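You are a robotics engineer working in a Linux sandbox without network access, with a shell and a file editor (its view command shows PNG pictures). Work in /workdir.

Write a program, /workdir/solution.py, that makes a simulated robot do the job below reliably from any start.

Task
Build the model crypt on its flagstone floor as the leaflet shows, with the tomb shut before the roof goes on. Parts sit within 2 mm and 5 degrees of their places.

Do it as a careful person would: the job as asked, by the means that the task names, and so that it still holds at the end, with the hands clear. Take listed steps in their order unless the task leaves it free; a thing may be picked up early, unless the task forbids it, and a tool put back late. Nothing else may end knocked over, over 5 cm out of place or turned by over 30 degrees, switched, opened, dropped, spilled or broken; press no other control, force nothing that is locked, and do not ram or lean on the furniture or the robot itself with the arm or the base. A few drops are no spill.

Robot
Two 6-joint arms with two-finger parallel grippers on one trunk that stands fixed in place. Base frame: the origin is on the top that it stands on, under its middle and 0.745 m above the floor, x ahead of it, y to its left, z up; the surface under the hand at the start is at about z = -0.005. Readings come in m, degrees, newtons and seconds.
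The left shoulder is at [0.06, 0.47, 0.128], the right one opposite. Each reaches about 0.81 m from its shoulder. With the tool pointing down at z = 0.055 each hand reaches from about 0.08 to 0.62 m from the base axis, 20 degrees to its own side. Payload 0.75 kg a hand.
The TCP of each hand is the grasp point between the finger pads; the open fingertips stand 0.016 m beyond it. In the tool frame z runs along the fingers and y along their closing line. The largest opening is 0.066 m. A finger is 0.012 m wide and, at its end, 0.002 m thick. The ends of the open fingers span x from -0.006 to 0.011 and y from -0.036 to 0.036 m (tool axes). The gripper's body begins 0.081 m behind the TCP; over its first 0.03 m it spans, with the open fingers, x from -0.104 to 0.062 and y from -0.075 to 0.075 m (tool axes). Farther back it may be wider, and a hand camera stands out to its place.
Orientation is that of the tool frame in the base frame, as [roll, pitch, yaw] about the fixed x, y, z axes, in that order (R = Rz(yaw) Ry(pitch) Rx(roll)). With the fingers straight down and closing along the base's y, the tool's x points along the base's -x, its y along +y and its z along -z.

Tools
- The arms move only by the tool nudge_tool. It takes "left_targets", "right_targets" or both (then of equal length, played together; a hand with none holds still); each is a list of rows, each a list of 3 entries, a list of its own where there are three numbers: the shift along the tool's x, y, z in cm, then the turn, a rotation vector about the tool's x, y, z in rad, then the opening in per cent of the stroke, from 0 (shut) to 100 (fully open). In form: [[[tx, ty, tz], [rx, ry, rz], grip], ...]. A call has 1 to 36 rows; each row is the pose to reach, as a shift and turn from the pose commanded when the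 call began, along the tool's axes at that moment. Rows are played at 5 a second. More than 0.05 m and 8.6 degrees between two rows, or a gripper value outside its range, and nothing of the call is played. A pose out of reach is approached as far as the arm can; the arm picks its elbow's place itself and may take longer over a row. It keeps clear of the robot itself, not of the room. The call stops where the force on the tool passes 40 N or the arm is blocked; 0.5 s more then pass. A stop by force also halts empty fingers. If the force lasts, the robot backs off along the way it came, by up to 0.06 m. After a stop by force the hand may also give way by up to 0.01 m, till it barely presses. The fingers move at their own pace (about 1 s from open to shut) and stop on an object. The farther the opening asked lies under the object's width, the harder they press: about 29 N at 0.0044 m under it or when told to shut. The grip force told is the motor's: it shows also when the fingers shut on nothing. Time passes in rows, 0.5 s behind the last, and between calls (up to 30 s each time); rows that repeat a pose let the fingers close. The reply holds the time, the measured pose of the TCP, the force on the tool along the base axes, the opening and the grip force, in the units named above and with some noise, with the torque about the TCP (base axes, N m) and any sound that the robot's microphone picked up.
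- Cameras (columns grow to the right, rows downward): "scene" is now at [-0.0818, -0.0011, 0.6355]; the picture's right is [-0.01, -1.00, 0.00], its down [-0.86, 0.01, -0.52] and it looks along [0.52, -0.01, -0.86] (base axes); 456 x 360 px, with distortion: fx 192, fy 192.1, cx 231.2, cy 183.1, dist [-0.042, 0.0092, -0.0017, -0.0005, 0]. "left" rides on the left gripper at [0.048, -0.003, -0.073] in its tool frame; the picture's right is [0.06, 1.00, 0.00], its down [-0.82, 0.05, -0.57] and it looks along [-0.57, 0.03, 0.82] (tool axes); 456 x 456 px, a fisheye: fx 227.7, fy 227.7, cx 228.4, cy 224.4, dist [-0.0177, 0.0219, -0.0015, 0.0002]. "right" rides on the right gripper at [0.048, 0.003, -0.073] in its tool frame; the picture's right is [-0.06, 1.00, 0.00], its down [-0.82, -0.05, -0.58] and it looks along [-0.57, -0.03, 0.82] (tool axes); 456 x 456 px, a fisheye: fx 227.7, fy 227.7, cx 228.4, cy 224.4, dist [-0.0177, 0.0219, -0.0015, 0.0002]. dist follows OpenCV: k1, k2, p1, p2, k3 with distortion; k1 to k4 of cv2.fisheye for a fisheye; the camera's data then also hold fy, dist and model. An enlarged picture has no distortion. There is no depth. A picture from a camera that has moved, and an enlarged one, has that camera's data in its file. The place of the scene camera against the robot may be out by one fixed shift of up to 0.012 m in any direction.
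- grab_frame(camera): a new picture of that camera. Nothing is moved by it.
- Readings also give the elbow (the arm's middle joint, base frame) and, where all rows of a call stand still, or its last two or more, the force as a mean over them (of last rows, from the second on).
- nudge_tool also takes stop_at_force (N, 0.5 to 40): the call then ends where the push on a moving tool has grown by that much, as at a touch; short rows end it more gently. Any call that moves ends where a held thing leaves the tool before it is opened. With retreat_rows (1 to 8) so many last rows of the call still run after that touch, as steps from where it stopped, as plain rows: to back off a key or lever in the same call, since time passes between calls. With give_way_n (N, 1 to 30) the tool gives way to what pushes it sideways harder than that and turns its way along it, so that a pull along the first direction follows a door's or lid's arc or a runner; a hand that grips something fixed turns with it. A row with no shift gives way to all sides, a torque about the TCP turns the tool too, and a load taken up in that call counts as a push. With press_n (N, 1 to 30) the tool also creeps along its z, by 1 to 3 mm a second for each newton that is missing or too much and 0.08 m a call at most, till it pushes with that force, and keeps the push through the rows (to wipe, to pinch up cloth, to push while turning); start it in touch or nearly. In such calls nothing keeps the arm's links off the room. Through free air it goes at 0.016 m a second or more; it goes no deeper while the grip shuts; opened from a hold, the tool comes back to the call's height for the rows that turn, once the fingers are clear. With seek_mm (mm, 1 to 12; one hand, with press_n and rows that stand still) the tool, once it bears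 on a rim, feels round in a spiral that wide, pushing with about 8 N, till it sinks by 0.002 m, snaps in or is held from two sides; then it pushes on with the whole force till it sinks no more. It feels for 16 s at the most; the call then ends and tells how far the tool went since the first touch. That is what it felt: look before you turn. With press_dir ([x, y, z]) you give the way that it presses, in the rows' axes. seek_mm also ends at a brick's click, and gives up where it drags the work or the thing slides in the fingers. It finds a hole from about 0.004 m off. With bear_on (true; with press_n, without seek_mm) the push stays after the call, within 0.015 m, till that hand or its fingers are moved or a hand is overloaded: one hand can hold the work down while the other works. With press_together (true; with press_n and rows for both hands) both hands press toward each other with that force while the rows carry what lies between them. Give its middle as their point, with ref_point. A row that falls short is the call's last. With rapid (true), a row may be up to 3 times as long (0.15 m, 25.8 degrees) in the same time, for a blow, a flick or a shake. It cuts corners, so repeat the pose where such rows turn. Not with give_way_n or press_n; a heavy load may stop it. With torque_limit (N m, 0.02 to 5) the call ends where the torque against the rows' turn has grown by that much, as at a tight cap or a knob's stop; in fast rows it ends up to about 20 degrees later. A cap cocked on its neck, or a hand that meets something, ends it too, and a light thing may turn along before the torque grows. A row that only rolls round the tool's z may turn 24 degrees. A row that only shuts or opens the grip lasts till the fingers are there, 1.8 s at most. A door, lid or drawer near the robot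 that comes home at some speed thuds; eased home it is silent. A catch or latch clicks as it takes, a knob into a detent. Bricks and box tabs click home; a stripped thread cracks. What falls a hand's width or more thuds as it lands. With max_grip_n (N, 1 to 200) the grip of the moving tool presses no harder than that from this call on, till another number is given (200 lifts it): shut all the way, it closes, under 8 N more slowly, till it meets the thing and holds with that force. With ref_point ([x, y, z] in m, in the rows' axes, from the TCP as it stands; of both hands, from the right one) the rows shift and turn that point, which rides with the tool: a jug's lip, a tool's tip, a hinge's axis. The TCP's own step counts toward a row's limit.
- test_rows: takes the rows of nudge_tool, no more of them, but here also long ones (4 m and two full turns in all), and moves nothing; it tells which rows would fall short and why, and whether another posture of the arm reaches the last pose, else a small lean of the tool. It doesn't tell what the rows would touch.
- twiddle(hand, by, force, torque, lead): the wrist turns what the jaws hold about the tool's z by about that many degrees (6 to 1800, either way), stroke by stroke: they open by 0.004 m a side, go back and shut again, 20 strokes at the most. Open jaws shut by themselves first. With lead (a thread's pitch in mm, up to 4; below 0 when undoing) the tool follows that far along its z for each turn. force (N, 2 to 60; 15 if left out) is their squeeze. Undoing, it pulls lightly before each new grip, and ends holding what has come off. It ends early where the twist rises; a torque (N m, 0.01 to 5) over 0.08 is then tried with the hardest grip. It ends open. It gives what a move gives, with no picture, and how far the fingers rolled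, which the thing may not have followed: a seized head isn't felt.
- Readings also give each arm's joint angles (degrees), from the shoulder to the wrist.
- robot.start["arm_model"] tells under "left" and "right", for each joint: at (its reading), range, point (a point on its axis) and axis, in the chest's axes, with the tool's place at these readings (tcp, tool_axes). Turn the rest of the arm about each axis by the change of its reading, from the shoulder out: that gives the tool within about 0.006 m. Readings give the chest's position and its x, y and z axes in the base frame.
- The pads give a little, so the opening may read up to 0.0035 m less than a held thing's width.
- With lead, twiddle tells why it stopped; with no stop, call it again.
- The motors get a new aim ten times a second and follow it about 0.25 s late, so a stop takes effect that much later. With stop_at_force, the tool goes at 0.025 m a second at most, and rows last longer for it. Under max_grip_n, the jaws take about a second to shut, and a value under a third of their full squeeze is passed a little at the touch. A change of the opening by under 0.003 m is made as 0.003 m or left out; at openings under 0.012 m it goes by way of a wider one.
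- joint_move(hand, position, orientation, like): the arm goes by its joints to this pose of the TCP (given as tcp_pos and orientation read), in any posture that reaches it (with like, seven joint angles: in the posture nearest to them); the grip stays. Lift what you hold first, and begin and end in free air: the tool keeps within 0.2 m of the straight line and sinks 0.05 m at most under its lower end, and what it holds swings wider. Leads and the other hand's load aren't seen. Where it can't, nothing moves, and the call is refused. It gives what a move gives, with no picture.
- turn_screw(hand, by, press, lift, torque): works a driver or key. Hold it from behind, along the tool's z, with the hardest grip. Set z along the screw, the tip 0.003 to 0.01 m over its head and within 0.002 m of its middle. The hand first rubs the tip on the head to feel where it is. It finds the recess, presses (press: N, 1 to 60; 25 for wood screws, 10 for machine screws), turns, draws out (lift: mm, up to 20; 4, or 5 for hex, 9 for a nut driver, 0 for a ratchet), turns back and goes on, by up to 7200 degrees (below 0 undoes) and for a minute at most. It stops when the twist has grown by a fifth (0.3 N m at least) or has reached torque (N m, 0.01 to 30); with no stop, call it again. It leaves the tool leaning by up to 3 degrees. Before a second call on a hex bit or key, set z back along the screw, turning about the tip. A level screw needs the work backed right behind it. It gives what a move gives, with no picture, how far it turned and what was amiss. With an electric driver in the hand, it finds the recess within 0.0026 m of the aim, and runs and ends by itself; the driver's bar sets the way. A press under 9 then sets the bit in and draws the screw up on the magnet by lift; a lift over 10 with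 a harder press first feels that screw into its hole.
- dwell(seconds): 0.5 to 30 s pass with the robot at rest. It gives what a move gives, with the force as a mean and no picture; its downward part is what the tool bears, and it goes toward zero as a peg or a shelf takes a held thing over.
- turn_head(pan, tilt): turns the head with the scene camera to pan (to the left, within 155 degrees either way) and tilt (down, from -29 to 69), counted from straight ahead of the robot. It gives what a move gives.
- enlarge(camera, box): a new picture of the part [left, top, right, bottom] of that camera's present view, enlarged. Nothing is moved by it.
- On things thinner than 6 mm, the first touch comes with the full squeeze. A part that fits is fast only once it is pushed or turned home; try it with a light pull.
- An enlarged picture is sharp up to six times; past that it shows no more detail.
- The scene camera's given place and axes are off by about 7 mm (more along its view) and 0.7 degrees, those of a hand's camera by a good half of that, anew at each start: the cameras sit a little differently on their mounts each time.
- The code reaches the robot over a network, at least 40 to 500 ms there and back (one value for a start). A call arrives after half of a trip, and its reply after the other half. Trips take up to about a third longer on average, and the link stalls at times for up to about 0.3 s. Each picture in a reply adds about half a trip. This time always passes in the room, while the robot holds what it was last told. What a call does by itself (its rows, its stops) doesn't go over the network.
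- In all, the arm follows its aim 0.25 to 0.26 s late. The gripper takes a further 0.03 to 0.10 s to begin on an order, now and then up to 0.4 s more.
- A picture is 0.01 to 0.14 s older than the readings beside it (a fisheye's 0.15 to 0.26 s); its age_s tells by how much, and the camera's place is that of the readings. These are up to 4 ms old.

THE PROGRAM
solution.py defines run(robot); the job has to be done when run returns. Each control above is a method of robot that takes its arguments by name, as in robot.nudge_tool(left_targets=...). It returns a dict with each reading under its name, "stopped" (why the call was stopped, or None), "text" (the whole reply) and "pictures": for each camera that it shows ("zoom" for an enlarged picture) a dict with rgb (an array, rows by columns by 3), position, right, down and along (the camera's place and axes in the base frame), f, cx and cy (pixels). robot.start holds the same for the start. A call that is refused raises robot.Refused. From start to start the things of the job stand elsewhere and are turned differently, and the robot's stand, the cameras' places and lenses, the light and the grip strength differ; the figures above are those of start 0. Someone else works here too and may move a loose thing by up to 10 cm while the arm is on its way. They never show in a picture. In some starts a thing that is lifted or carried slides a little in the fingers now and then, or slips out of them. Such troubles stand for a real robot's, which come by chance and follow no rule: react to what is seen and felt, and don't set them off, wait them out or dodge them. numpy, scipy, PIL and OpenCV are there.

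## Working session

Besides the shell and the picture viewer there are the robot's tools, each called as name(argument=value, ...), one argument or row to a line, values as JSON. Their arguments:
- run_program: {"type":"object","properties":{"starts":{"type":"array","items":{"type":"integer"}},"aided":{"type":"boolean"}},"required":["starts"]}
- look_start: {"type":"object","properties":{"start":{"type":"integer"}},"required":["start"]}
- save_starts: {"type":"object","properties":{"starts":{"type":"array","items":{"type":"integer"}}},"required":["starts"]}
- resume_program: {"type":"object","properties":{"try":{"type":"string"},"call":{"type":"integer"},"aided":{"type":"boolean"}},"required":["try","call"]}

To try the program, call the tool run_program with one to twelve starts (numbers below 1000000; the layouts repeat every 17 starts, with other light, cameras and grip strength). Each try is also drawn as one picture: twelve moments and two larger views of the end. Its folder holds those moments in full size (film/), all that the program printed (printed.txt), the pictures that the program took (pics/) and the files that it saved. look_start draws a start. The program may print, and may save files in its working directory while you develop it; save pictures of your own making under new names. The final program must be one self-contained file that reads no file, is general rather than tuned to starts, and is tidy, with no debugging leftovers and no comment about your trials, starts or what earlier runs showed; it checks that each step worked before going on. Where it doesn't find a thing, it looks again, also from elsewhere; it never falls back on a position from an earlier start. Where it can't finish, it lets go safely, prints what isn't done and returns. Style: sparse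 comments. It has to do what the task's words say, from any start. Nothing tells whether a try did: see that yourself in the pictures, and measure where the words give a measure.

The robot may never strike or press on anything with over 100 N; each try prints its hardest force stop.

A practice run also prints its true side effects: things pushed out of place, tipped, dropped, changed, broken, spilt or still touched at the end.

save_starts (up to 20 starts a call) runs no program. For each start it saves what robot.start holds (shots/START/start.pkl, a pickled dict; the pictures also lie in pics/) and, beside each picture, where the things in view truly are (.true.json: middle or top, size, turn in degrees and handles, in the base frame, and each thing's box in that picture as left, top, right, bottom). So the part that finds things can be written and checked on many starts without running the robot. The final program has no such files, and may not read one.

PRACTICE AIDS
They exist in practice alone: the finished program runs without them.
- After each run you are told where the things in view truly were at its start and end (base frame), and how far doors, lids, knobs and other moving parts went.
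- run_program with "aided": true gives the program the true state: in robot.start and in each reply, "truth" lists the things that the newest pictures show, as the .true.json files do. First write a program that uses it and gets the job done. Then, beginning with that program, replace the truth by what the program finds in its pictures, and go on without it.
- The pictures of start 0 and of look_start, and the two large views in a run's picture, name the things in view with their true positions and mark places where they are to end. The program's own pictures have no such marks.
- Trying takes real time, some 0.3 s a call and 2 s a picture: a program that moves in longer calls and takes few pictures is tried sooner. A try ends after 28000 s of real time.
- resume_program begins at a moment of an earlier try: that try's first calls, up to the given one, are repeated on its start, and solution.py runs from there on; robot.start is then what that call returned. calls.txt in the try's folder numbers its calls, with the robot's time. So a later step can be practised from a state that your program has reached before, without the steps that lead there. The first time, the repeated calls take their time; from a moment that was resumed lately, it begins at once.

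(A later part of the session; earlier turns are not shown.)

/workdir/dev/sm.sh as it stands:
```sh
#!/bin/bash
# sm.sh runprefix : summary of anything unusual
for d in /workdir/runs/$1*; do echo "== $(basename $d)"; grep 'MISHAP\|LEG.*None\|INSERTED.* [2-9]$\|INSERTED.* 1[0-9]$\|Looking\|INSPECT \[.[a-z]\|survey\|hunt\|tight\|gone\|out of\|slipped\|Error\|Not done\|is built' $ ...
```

```bash
cd /workdir; for s in 119 123 128 130; do bash dev/sm.sh 027_start$s | grep -v "survey k[0-9]* {} \[\]\|INSERTED.* 2$\|hunt\|mishap\|slipped" | cut -c1-100 | awk '!/no way/ || !n++' | awk '!/survey/ || m++<3' | head -24; done
```

```text
== 027_start119
145 MISHAP well [115.6 267.2 75.2]
207 MISHAP lid [412.0 -17.7 94.5]
218 survey k18 {'lid': 1} []
Looking again: no way is found to the lid
336 survey k33 {'lid': 1} []
443 survey k47 {'lid': 1} []
Not done: lid, pillar, pillar, pillar, pillar, pillar, pillar, plain wall, window wall, window wall,
== 027_start123
14 survey k1 {} [('barred wall', 0.44)]
693 MISHAP door wall [266.6 -221.4 135.5]
782 INSPECT ['lid'] k141
786 INSPECT ['lid'] k142
796 INSPECT ['lid'] k143
The lid is out of its place.
Looking again: no way is found to the lid
810 gone lid 0.36 0.60
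810 survey k145 {'lid': 1} []
931 survey k159 {'lid': 1} []
Not done: lid, roof, battlement, battlement, brazier, brazier
== 027_start128
155 MISHAP well [324.3 352.2 100.4]
228 MISHAP lid [403.4 216.0 98.3]
239 survey k18 {'lid': 1} []
260 LEG left lid to None 7.76 [13.0 10.0]
266 LEG left lid to None 12.09 [20.0 20.0]
Looking again: something is in the hand's way
289 gone lid 0.19 0.39
289 survey k23 {'lid': 1} []
306 LEG left lid to None 8.66 [17.6 20.0]
319 LEG left lid to None 9.25 [15.1 40.0]
334 LEG left lid to None 9.80 [19.8 20.0]
348 LEG left lid to None 12.79 [19.5 20.0]
355 LEG left lid to None 13.25 [17.7 10.0]
Looking again: the lid is not where it was
378 gone lid 0.00 0.00
378 survey k30 {'lid': 1} []
Looking again: no way is found to the lid
Not done: lid, pillar, pillar, pillar, pillar, pillar, pillar, plain wall, window wall, window wall,
== 027_start130
130 MISHAP tomb [344.4 67.5 61.1]
243 MISHAP lid [369.6 112.8 108.1]
375 MISHAP pillar [303.2 89.0 139.8]
385 survey k41 {'pillar': 1} []
487 LEG left pillar to None 9.16 [0.1 0.0]
546 route is tight 38.00 18
681 MISHAP window wall [395.4 -62.1 142.8]
800 LEG right window wall to None 10.16 [29.9 60.0]
855 route is tight 42.37 30
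906 MISHAP barred wall [360.1 196.0 138.9]
913 survey k126 {} [('barred wall', 0.39)]
984 LEG left barred wall to None 9.19 [40.3 50.0]
1004 route is tight 25.99 5
1021 route is tight 25.00 5
Looking again: the brazier is not where it was
1210 gone brazier 0.17 1.00
1226 INSPECT ['window wall'] k177
1230 INSPECT ['window wall'] k178
1241 INSPECT ['window wall'] k179
The crypt is built.
```

```bash
cd /workdir && ls && wc -l src/*.py && ls runs | tail -20
```

```text
dev
pics
runs
shots
solution.py
src
src_v1
src_v2
src_v3
start0
   133 src/a_geom.py
    58 src/b_view.py
   162 src/c_shape.py
   156 src/d_parts.py
   110 src/d_parts2.py
   169 src/e_fit.py
   349 src/f_survey.py
   254 src/g_arm.py
   232 src/h_plan.py
   528 src/i_build.py
    40 src/z_dev.py
  2191 total
020_start116
021_start114
022_start114
023_start106
023_start107
023_start108
023_start109
023_start114
024_start107
025_start107
025_start110
025_start111
025_start113
025_start117
025_start118
026_start110
027_start119
027_start123
027_start128
027_start130
```

```bash
cd /workdir && cat src/i_build.py
```

```text
# ---------------------------------------------------------------- the job

SLAB = 14 * MM


def ball(centre, radius):
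    return centre + radius * unit(np.array(list(itertools.product((-1, 0, 1), repeat=3)), float))


def home(arm):
    """Aside, with the camera looking inward."""
    y = SHOULDER[arm.side][1]
    return pose((0.39, y, 0.22), rz(math.copysign(90, -y) * DEG) @ ry(math.pi))


def best(fits, lead=0.0):
    """The best of the fits, the first being given a lead."""
    return max(fits, key=lambda fit: fit.score + lead * (fit is fits[0]))


def misfit(thing, T, ideal):
    """How far the thing at T is from the ideal pose: sideways and upward in mm, and in degrees."""
    ideal = thing.kind.nearest(ideal, T)
    shift = (apply(T, thing.shape.middle) - apply(ideal, thing.shape.middle)) / MM
    turn = delta(ideal, T)[3:] * (1, 1, thing.kind.fold != ROUND)
    return np.array([norm(shift[:2]), abs(shift[2]), norm(turn) / DEG])


class Builder:
    def __init__(self, robot):
        self.robot, self.bench, self.head = robot, Bench(), Head(robot)
        self.arms = [Arm(robot, side) for side in SHOULDER]
        self.overview, self.inspected = None, True

    # getting about

    def move(self, arm, T, opening=None):
        for other in self.arms:
            if other is not arm:
                self.park(other)
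        arm.travel(route(arm, T, Terrain(self.bench, [arm.held])), opening=opening)
        arm.bias = np.zeros(6)

    def park(self, arm):
        if norm(arm.T[:3, 3] - home(arm)[:3, 3]) > 0.04:
            arm.travel(route(arm, home(arm), Terrain(self.bench, [arm.held])))
        if arm.held:
            arm.held.T = arm.T @ arm.hold

    def look_at(self, arm, target, radius, distance, swing=0, tilt=20, roll=0):
        """Looks at the target with the hand's camera, tilted as near to tilt as the arm allows."""
        out = target - SHOULDER[arm.side]
        tilts = sorted(range(-40, 61, 5), key=lambda t: abs(t - tilt))
        turns = [rz(math.atan2(out[1], out[0]) + swing * DEG) @ ry((180 - t) * DEG) @ rz(roll * DEG) for t in tilts]
        poses = np.array([pose(target - R @ (arm.eye[:3, 3] + distance * unit((-0.3, 0, 0.95))), R) for R in turns])
        q = arm.joints(poses)
        room = np.minimum(q - LIMITS[0] - (0, 0, 20 * DEG, 0, 0, 0), LIMITS[1] - q).min(1)
        slack = Terrain(self.bench).slack(poses, STROKE, (0, 5, 5, 0))
        self.move(arm, poses[np.argmax(np.minimum(room, 0.05) + 20 * np.minimum(slack, 0.01))], STROKE)
        return arm.look(ball(target, radius))

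    # finding

    def survey(self):
        """Looks over the whole bench with the scene camera."""
        for arm in self.arms:
            self.park(arm)
        pts = np.mgrid[-0.01:0.65:0.02, -0.6:0.61:0.02, 0:1].reshape(3, -1).T
        self.overview = Overview(self.head.look(pts[np.abs(pts[:, 1]) < 0.36 + pts[:, 0]]))
        if self.bench.things:
            self.bench.recheck(self.overview)
        else:
            self.head.fix = self.bench.set_up(self.overview)
        self.bench.look_for_missing(self.overview)
        note('survey', keep('survey', self.overview.view, self, None), {k.name: self.bench.missing(k) for k in PARTS + (WALL_RACK, PILLAR_RACK) if self.bench.missing(k)}, [(t.name, round(float(t.score), 2)) for t in self.bench.things if 0 < t.score < .45 and not t.goal])  #dev

    def hunt(self, swing):
        """Looks for missing parts with the hands' cameras, first near where one was lost."""
        spots = [(x, y, MAT) for x in (0.14, 0.31, 0.48) for y in (-0.38, -0.19, 0, 0.19, 0.38) if x > 0.2 or 0 < abs(y) < 0.3]
        spots.append(apply(self.bench.floor.T, (0.02, 0, 0)))
        for spot in sorted(np.array(spots), key=lambda p: norm(p - self.bench.lost_at)):
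            if not any(map(self.bench.missing, PARTS)):
                return
            arm = self.arms[int(spot[1] < swing / 200)]
            view = self.look_at(arm, spot, 0.14, 0.29, swing, 10)
            self.bench.look_for_missing(Overview(view, self.overview, [(finger_shape(arm.width), arm.T)]))
            note('hunt', spot / MM, keep('hunt', view, self, arm), {k.name: self.bench.missing(k) for k in PARTS if self.bench.missing(k)}, self.bench.things[-1].score)  #dev

    def calibrate(self, arm):
        """Learns where the hand truly is by looking at the floor from several sides."""
        floor, rng = self.bench.floor.T, np.random.default_rng(0)
        shape = self.bench.crypt()
        tiles = [pose((i * 19.6 * MM, j * 19.4 * MM, 0)) for i, j in itertools.product((-1, 0, 1), repeat=2)]
        for angles in ((0, 20, 0), (-15, 30, 70), (10, 30, 150), (15, 30, -70), (0, 45, -10),
                       (0, 10, 40), (-10, 35, -40), (20, 25, 20)):
            view = self.look_at(arm, floor[:3, 3], 0.13, 0.25 if arm.sightings else 0.28, *angles)
            sights, L = [(view, self.cover(arm, *self.bench.built))], compact(arm.uncertainty(floor[:3, 3]))
            starts = [moved(floor, 0.7 * L @ rng.normal(size=6)) for _ in range(30 if len(arm.sightings) < 2 else 6)]
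            fit = best([Fit(shape, T, L / 2, sights) for T in [floor] + starts])
            fit = best([Fit(shape, fit.T @ tile, spread(5, 2), sights, False) for tile in tiles])
            note('cal', arm.side, fit.score, delta(floor, fit.T) / U)  #dev
            if fit.score > 0.42:
                arm.learn(view, fit.T, floor, fit.L)
            if arm.calibrated:
                return arm.find_tips()
        raise Trouble("the %s hand does not see the floor" % arm.side)

    # measuring

    def cover(self, arm, *subjects):
        if arm.held:
            arm.held.T = arm.T @ arm.hold
        return self.bench.cover(*subjects) + [(finger_shape(arm.width), arm.T, 0.7 * MM)]

    def sight(self, arm, view, thing, T, L):
        """Fits the thing near T; L is the spread about its middle."""
        L = carried(L, -T[:3, :3] @ thing.shape.middle)
        return Fit(thing.shape, T, L, [(view, self.cover(arm, thing))], even=True)

    def identify(self, arm, view, thing):
        """Measures a loose part afresh, which may lean or lie the other way round."""
        kind, flat = thing.kind, spread((3.5, 3.5, 1.5), (0.3, 0.3, 3))
        fits, starts = [], [thing.T]
        for shifts in (np.array(circle(5, 0, n=4) + [0 * EX]), ball(0, 10)):
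            fits += [self.sight(arm, view, thing, shifted(kind.levelled(thing.T), d * MM), flat) for d in shifts]
            level = kind.levelled(best(fits).T)
            fit = best([self.sight(arm, view, thing, level @ twin, flat) for twin in kind.twins(level)], 0.01)
            starts.append(fit.T)
            if fit.score > 0.47:
                break
        first = fit.score  #dev
        if fit.score < 0.48 or np.abs(thing.T[2, :3]).max() < 0.99:
            axes = rz(math.atan2(*thing.T[1::-1, 2]) if abs(thing.T[2, 2]) < 0.99 else yaw_of(thing.T)).T[:2]
            starts += [kind.turned(thing.T, axis * angle * DEG) for axis in axes for angle in (-28, -14, 14, 28)]
        leaning = best([self.sight(arm, view, thing, T, spread(4, 6)) for T in starts])
        if leaning.score > fit.score + 0.06:
            fit = best([self.sight(arm, view, thing, leaning.T @ twin, spread(1.5, 3)) for twin in kind.twins(leaning.T)], 0.01)
        note('identify', thing.name, first, leaning.score, fit.share, delta(thing.T, fit.T) / U, keep('identify', view, self, arm, thing, fit.T))  #dev
        if fit.score < 0.34 or fit.share < 0.2:
            self.bench.mistakes.append(thing)
            raise Trouble("the %s is not where it was" % thing.name)
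        thing.T = fit.T

    def check_neighbours(self, arm, view, thing):
        for other in self.bench.things:
            if other is not thing and not other.goal and other.kind not in (FLOOR, LEAFLET):
                if other.shape.distance(apply(inv(other.T), [thing.middle]))[0] < 0.05:
                    fit = self.sight(arm, view, other, other.T, spread(2.5, 1.5))
                    if fit.score > 0.42 and fit.share > 0.25:
                        other.T = fit.T

    def check_crypt(self, arm, view):
        """Measures where the floor stands with all that is built on it."""
        floor, shape, sights = self.bench.floor.T, self.bench.crypt(), [(view, self.cover(arm, *self.bench.built))]
        fit = Fit(shape, floor, compact(np.c_[spread(1, 0.3), arm.uncertainty(floor[:3, 3])]), sights)
        if min(fit.score, fit.sureness) < 0.45:
            fit = best([fit, Fit(shape, floor, spread((4, 4, 2), (0.4, 0.4, 2)), sights)], 0.05)
        note('  crypt', fit.score, fit.sureness, fit.n, delta(floor, fit.T) / U)  #dev
        if fit.n > 60:
            if fit.sureness < 0.27:
                raise Trouble("the floor is not where it was")
            self.bench.move_floor(fit.T)

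    def side_sights(self, arm):
        """The held part as another camera sees it across the fingers' pads, set true by the crypt."""
        def worth(viewer):
            eye = viewer.camera[:3, 3]
            shown = ~covered(eye, apply(thing.T, thing.shape.vertices), hand + self.cover(arm, thing))
            return shown.mean() * (0.2 + abs(unit(eye - thing.middle) @ arm.T[:3, 1]))

        thing, floor, hand = arm.held, self.bench.floor.T, [(HAND_BODY, arm.T, 4 * MM)]
        viewer = max([self.head] + [other for other in self.arms if not other.held], key=worth)
        view = viewer.look(ball((thing.middle + floor[:3, 3]) / 2, 0.085 if viewer is self.head else 0.11))
        if viewer is not self.head:
            hand.append((finger_shape(viewer.width), viewer.T, 2 * MM))
        sights = [(view, hand + self.cover(arm, *self.bench.built))]
        fit = Fit(self.bench.crypt(), floor, spread(3.5, 0.5), sights)
        note('  side', getattr(viewer, 'side', 'head'), worth(viewer), fit.score, delta(floor, fit.T) / U)  #dev
        view.T = floor @ inv(fit.T) @ view.T
        return [(view, hand + self.cover(arm, thing))] if fit.sureness > 0.37 else []

    def check_hold(self, arm, view, more=()):
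        """Measures how the part sits in the fingers."""
        def near(T, shift, turn):
            L = carried(spread((shift, 0.6, shift), (1.2, turn, 1.2), arm.T[:3, :3]), T[:3, 3] - pinch[:3, 3])
            return Fit(thing.shape, T, L, [(view, self.cover(arm, thing)), *more], even=True)

        thing, T, pinch = arm.held, arm.T @ arm.hold, arm.T @ pose(TIP - 4 * MM * EZ)
        fits = [near(T, 1, 1.5), near(T, 1, 6), near(T, 4, 6)]
        if fits[0].share < 0.2:
            return
        fit = best(fits, 0.08 if arm.width < SLAB and not more else 0.015)
        if fit.score < 0.42:
            slides = [pinch @ pose(EZ * z * MM, ry(a * DEG)) @ inv(pinch) for a in range(-75, 76, 15) for z in (0, 7)]
            fits += [near(slide @ T, 4, 6) for slide in slides]
            fit = best([fit] + [other for other in fits if other.n > 0.6 * fit.n], 0.06)
        note('  hold', fit.score, np.array([100 * f.score for f in fits[:3]]), fit.share, delta(arm.hold, inv(arm.T) @ fit.T) / U, *[keep('hold', v, self, arm, thing, fit.T) for v in [view] + [m[0] for m in more]])  #dev
        if fit.score < 0.26 or arm.width < 4 * MM:
            raise Trouble("the %s sits badly in the fingers" % thing.name)
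        thing.T, arm.hold = fit.T, inv(arm.T) @ fit.T

    def check_present(self, arm, view, thing):
        """A part is gone if the edges show that it should hide."""
        floor = self.bench.floor.T
        edges = Edges(view, self.bench.crypt(thing), floor, 3, self.cover(arm, *self.bench.built), 10000)
        hidden = edges.weight * covered(view.T[:3, 3], apply(floor, edges.marks[:, :3]), [(thing.shape, thing.T, -2 * MM)])
        if hidden @ edges.support(np.zeros(6), 1.0).max(1) > 0.38 * (hidden.sum() + 10):
            self.bench.forget(thing)
            self.inspected = False
            raise Trouble("the %s is gone from its place" % thing.name)

    def check_seated(self, arm, view, thing):
        """How much the picture speaks for (up to 1) or against (down to -1) a part sitting in its place."""
        ideal = thing.kind.nearest(self.bench.floor.T @ thing.goal.T, thing.T)
        snug = self.sight(arm, view, thing, ideal, spread((0.7, 0.7, 0.25), (0.5, 0.5, 2)))
        fit = best([snug, self.sight(arm, view, thing, thing.T, spread(2, 3.5))], 0.06)
        ray = unit(thing.middle - view.T[:3, 3])
        depth = (apply(fit.T, thing.shape.middle) - apply(ideal, thing.shape.middle)) @ ray
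        T = shifted(fit.T, -ray * np.clip(depth, -3 * MM, 3 * MM))  # one picture tells depth only roughly
        off = misfit(thing, T, ideal)
        note('  seated', thing.name, snug.score, fit.score, snug.share, off, depth / MM)  #dev
        if snug.share < 0.2:
            return 0
        if fit.score < 0.4:
            self.check_present(arm, view, thing)
        if fit.score > 0.3:
            thing.T = T
        fine = fit.score > 0.24 and np.all(off < np.array((1.6, 1.8, 4)) * (1 if thing.tries < 3 else 1.25))
        return snug.share if fine else -snug.share

    def inspect(self):
        """Looks over the crypt, from more sides where there is doubt, and takes misplaced parts for loose again."""
        centre, parts = apply(self.bench.floor.T, (0, 0, 0.04)), self.bench.built[1:]
        near, far = sorted(self.arms, key=lambda a: norm(a.T[:3, 3] - centre))
        verdicts = dict.fromkeys(parts, 0)
        for arm, swing in ((near, 0), (near, 25), (far, 0)):
            view = self.look_at(arm, centre, 0.115, 0.21, swing, 20 + swing / 2)
            self.check_crypt(arm, view)
            for thing in parts:
                verdicts[thing] += self.check_seated(arm, view, thing)
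            parts = [t for t in parts if verdicts[t] < 0]
            note('INSPECT', [t.name for t in parts], keep('inspect', view, self, arm))  #dev
            if not parts:
                break
        for thing in sorted(parts, key=lambda t: -GOALS.index(t.goal)):
            if verdicts[thing] < -0.5:
                print("The %s is out of its place." % thing.name)
                if not any(thing.goal in t.goal.locks for t in self.bench.built[1:]):
                    thing.goal = None
        self.inspected = True

    # handling

    def hover(self, arm, T, pts, within):
        """Brings the tool down onto T through free air, again until the points that ride with it land true."""
        for tries in range(7):
            aim = moved(T, arm.bias)
            above = shifted(aim, EZ * 2.5 * MM)
            arm.follow(arm.line(arm.T, above) + arm.line(above, aim), pace=0.006)
            miss = apply(arm.T, pts) - apply(T, pts)
            arm.bias -= delta(T, arm.T) * (0.3, 0.3, 0.5, 0.3, 0.3, 0.3)
            if norm(arm.bias[:3]) > 9 * MM:
                raise Trouble("something is in the hand's way")
            if norm(miss * (1, 1, 0.3)).max() < within * (1 + 0.12 * tries):
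                break
        note('  hover', tries + 1, miss.mean(0) / MM, arm.bias / U)  #dev

    def lower(self, arm, T, bottom, give=4 * MM):
        """Sinks toward the height bottom over the tool pose T until the part bears; returns the height reached."""
        height = level = arm.T[2, 3] - T[2, 3]
        while level > bottom and height - level < give:
            level = max(min(level - 2 * MM, height - 8 * MM), bottom)
            arm.follow(arm.line(arm.T, moved(shifted(T, EZ * level), arm.bias)), pace=0.004)
            height = arm.T[2, 3] - T[2, 3]
            note('  lower', level / MM, delta(T, arm.T) / U)  #dev
        return height

    def pick(self, leg):
        """Takes hold of the part; returns False if a close look calls for another plan."""
        arm, thing, widths = leg.arm, leg.thing, np.array([leg.width])
        thing.T = leg.start
        planned = thing.T @ leg.G
        planned_tier = Terrain(self.bench, [thing]).tiers(planned[None], widths)[0]
        rise = np.clip(0.012 - Terrain(self.bench).slack(planned[None], STROKE, (0, 3, 3, 0))[0], 0.04, 0.1)
        if base_room(arm, planned[None], STROKE)[0] < 5 * MM:
            rise = 0.09
        self.move(arm, shifted(planned, EZ * rise), STROKE)
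        view = arm.look(ball(thing.middle, thing.shape.radius + 0.015))
        self.identify(arm, view, thing)
        if leg.goal and not thing.tries and np.all(misfit(thing, thing.T, leg.end) < (3, 3, 5)):
            thing.goal, thing.tries = leg.goal, 1
            self.inspect()
            return False
        self.check_neighbours(arm, view, thing)
        T = thing.T @ leg.G
        tier, change = Terrain(self.bench, [thing]).tiers(T[None], widths)[0], delta(planned, T)
        if tier > max(planned_tier, 1) or norm(change[3:]) > 10 * DEG or not np.isfinite(strain(arm, T[None], widths)[0]):
            return False
        above = shifted(T, EZ * (arm.T[2, 3] - T[2, 3] - 5 * MM))
        clear = apply(thing.T, thing.shape.vertices)[:, 2].max() - apply(T, TIP)[2] + 3 * MM
        near = shifted(T, EZ * (clear + 4 * MM)) if tier else T
        arm.travel(arm.line(arm.T, above) + arm.line(above, near), pace=0.012, wait=2,
                   opening=min(leg.width + 2 * TIERS[tier][0], STROKE))
        if tier:
            self.hover(arm, shifted(T, EZ * clear), TIP[None], 1.1 * MM)
            arm.follow(arm.line(arm.T, moved(T, arm.bias)), pace=0.006)
        view = arm.look(ball(thing.middle, thing.shape.radius))
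        fit = self.sight(arm, view, thing, thing.T, spread(1, (0.3, 0.3, 0.8)))
        note('  down', tier, fit.score, delta(thing.T, fit.T) / U, delta(T, arm.T) / U)  #dev
        if fit.score < 0.28:
            raise Trouble("the %s is not between the fingers" % thing.name)
        if norm((fit.T @ leg.G - arm.T)[:3, 3]) > 1.8 * MM:
            self.hover(arm, fit.T @ leg.G, TIP[None], 1.4 * MM)
        error = delta(pose(TIP), inv(arm.T) @ fit.T @ leg.G @ pose(TIP))
        arm.grip(0, 4)
        note('  grip', arm.width / MM, error / U)  #dev
        if not -4.5 * MM < arm.width - leg.width < 1.5 * MM:
            arm.grip(min(max(arm.width, leg.width) + 6 * MM, STROKE))
            raise Trouble("the fingers did not close on the " + thing.name)
        arm.held, arm.hold = thing, moved(pose(TIP), error * (1, 0, 1, 0, 1, 0)) @ pose(-TIP) @ inv(leg.G)
        return True

    def look_below(self, arm, end):
        shape = arm.held.shape
        return arm.look(np.r_[apply(arm.T @ arm.hold, shape.vertices), ball(end[:3, 3], shape.radius + 0.025)])

    def guided(self, goal, thing):
        """The goal's pose, shifted and turned toward the parts that take the thing."""
        floor = self.bench.floor.T
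        ideal = thing.kind.nearest(floor @ goal.T, thing.T)
        meant, found = [], []
        for host in (t for t in self.bench.things if t.goal in goal.hosts):
            place = host.kind.nearest(floor @ host.goal.T, host.T)
            pts = [(0, 0, 0.056)] if host.kind is PILLAR else apply(inv(place), ball(ideal[:3, 3], 0.02))
            meant += list(apply(place, pts))
            found += list(apply(host.T, pts))
        if not meant:
            return ideal
        a, b = meant - np.mean(meant, 0), found - np.mean(found, 0)
        turn = np.cross(a, b)[:, 2].sum() / (np.sum(a[:, :2] ** 2) + 1e-9)
        return moved(ideal, 0.7 * np.r_[(np.mean(found, 0) - np.mean(meant, 0))[:2], 0, 0, 0, turn])

    def take_aim(self, arm, goal, hosts=()):
        """The tool pose that seats the held part, and how far above their seat the part's corners are."""
        thing = arm.held
        view = self.look_below(arm, self.bench.floor.T @ goal.T)
        self.check_crypt(arm, view)
        self.check_hold(arm, view, self.side_sights(arm))
        for host in self.bench.built:
            if host.goal in hosts and self.check_seated(arm, view, host) < -0.35 and not self.inspected:
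                raise Trouble("the %s may be out of its place" % host.name)
        end = self.guided(goal, thing)
        T = end @ inv(arm.hold)
        if Terrain(self.bench, [thing]).slack(T[None], arm.width + MM, (0, 0, 0, 0))[0] < -3 * MM:
            raise Trouble("the %s slid too far in the fingers" % thing.name)
        return T, (apply(thing.T, thing.shape.vertices) - apply(end, thing.shape.vertices))[:, 2]

    def seat(self, arm, goal):
        """Pushes on as long as the part sinks, and tells whether it got home."""
        last, stalls = np.inf, 0
        while True:
            T, heights = self.take_aim(arm, goal)
            top, astray = heights.max(), delta(T, arm.T)[:2]
            note('  seat', top / MM, heights.mean() / MM, delta(T, arm.T) / U)  #dev
            stalls, last = stalls + (top > last - MM), min(top, last)
            if heights.mean() < (1.3 + 0.45 * stalls) * MM and top < 2.8 * MM:
                self.lower(arm, T, -3.5 * MM)
                return True
            inside = top < max(goal.entry - 5 * MM, 2.8 * MM)
            if top > goal.entry - np.clip(norm(astray), 0.4 * MM, 1.2 * MM) or stalls > 2 * inside:
                return False
            arm.bias[:2] -= bool(stalls) * np.clip(astray, -MM, MM)
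            self.lower(arm, T, max(top - (30 if inside else 7) * MM, -5 * MM), (4 + 3 * stalls) * MM)

    def insert(self, arm, goal, end):
        thing = arm.held
        self.move(arm, shifted(end @ inv(arm.hold), EZ * (goal.entry + 0.012)))
        foot = thing.shape.vertices[thing.shape.vertices[:, 2] < thing.shape.low[2] + MM]
        inward = unit((SHOULDER[arm.side] - end[:3, 3]) * (1, 1, 0))
        for attempt in range(12):
            T, _ = self.take_aim(arm, goal, goal.hosts)
            around = rz(2.4 * attempt) @ EX * 0.7 * MM * math.sqrt(max(attempt - 1, 0))
            self.hover(arm, shifted(T, around + EZ * (goal.entry + 2 * MM)), apply(arm.hold, foot), 0.85 * MM)
            self.inspected = False
            # In one quick stroke the part is in before the arm can stray; a pressed arm gives way outward.
            stroke = MM * inward + EZ * (T[2, 3] + goal.entry - 6.5 * MM - arm.T[2, 3])
            arm.follow([arm.joints(moved(shifted(arm.T, stroke), arm.bias))])
            if self.seat(arm, goal):
                note('INSERTED', thing.name, attempt + 1)  #dev
                return
            arm.rise(T[2, 3] + goal.entry + 8 * MM - arm.T[2, 3], 0.004)
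        raise Trouble("the %s does not go in" % thing.name)

    def release(self, arm):
        thing, T = arm.held, arm.T
        thing.T = T @ arm.hold
        tier = Terrain(self.bench, [thing]).tiers(shifted(T, 2 * MM * EZ)[None], np.array([arm.width + MM]))[0]
        arm.follow([arm.q], rest=0)
        arm.held = None
        arm.grip(min(arm.width + MM + 2 * TIERS[min(tier, 2)][0], STROKE), 3)
        arm.rise(0.045)

    def set_down(self, arm, T, rise):
        """Lowers the part onto the bench, which it should meet at the tool pose T."""
        end = T @ arm.hold
        self.move(arm, shifted(T, rise * EZ))
        with contextlib.suppress(Trouble):
            self.check_hold(arm, self.look_below(arm, end))
        T = end @ inv(arm.hold)
        if self.lower(arm, T, 8 * MM) < 12 * MM:
            self.lower(arm, T, -5 * MM, 2.5 * MM)
        self.release(arm)

    def carry_out(self, leg):
        arm, thing = leg.arm, leg.thing
        note('LEG', arm.side, thing.name, 'to', leg.goal and leg.goal.T[:3, 3] / MM, leg.cost, np.arccos(-np.array([(X @ leg.G)[2, 2] for X in (leg.start, leg.end)]).clip(-1, 1)) / DEG)  #dev
        if not self.pick(leg):
            return
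        mishap(self, leg)  #dev
        if not leg.goal:
            return self.set_down(arm, leg.end @ inv(arm.hold), 0.015)
        self.insert(arm, leg.goal, leg.end)
        thing.goal, thing.tries = leg.goal, thing.tries + 1
        self.release(arm)
        view = arm.look(ball(thing.middle, thing.shape.radius + 0.025))
        self.check_crypt(arm, view)
        seated = self.check_seated(arm, view, thing)
        keep('seated', view, self, arm, thing, thing.T)  #dev
        if seated <= 0:
            self.inspect()

    # recovering

    def withdraw(self, arm):
        """Gets the hand off the work, and finds out whether it still holds its part."""
        if arm.halt:
            arm.back_off()
        elif arm.held and arm.T[2, 3] < 0.15:
            arm.rise(0.15 - arm.T[2, 3], 0.006)
        if arm.held:
            arm.grip(0, 5)
            arm.held.goal, arm.held.T = None, arm.T @ arm.hold
            if arm.width < 4 * MM:
                print("The %s slipped out." % arm.held.name)
                self.bench.forget(arm.held)
                arm.held, self.inspected = None, False

    def put_away(self, arm):
        """Puts what the hand holds down in a free place."""
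        terrain = Terrain(self.bench, [arm.held])
        places = stopovers(arm.held.kind, [arm], terrain)
        tools = np.concatenate([place.poses for place in places]) @ inv(arm.hold)
        widths = np.full(len(tools), arm.width)
        cost = strain(arm, tools, widths) + 4 * tools[:, 2, 2] + 4.0 ** terrain.tiers(tools, widths)
        cost += np.repeat([place.extra for place in places], arm.held.kind.fold)
        self.set_down(arm, tools[cost.argmin()], 0.03)

    def take_stock(self, setbacks):
        for arm in self.arms:
            self.withdraw(arm)
        self.survey()
        for arm in self.arms:
            if arm.held:
                self.put_away(arm)
        for arm in self.arms[::-1]:
            if setbacks % 5 == 4:
                arm.unlearn()
            if not arm.calibrated:
                self.calibrate(arm)
        self.hunt((0, 25, -25)[setbacks // 2 % 3])
        if not self.inspected:
            self.inspect()

    # the whole

    def open_goals(self):
        done = [t.goal for t in self.bench.things]
        return [goal for goal in GOALS if goal not in done]

    def advance(self):
        """Makes one move of the leaflet's first unfinished step."""
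        todo = self.open_goals()
        if not self.inspected and (not todo or todo[0].name == "roof"):
            return self.inspect()
        goals = [goal for step in STEPS for goal in step if todo[0] in step and goal in todo]
        leg = next_leg(self.bench, self.arms, goals)
        try:
            self.carry_out(leg)
        except Trouble:
            self.bench.failures.append(((leg.end if leg.arm.held else leg.start) @ leg.G, 4 if leg.arm.halt == SHORT else 0.7))
            raise

    def build(self):
        fewest, setbacks, idle, upset = len(GOALS), 0, 0, True
        while idle < 20 and (self.open_goals() or not self.inspected):
            idle += 1
            try:
                if upset:
                    self.take_stock(setbacks)
                    upset = False
                checkpoint(self)  #dev
                self.advance()
            except (Trouble, self.robot.Refused) as trouble:
                print("Looking again:", trouble)
                setbacks, upset = setbacks + 1, True
            if len(self.open_goals()) < fewest:
                fewest, setbacks, idle = len(self.open_goals()), 0, 0

    def finish(self):
        for arm in 2 * self.arms:
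            with contextlib.suppress(Trouble, self.robot.Refused):
                self.withdraw(arm)
                if arm.held:
                    self.put_away(arm)
                self.park(arm)


def run(robot):
    builder = Builder(robot)
    builder = resumed(builder, robot)  #dev
    try:
        builder.build()
    finally:
        builder.finish()
    left = builder.open_goals()
    print("Not done: " + ", ".join(goal.name for goal in left) if left else "The crypt is built.")
```

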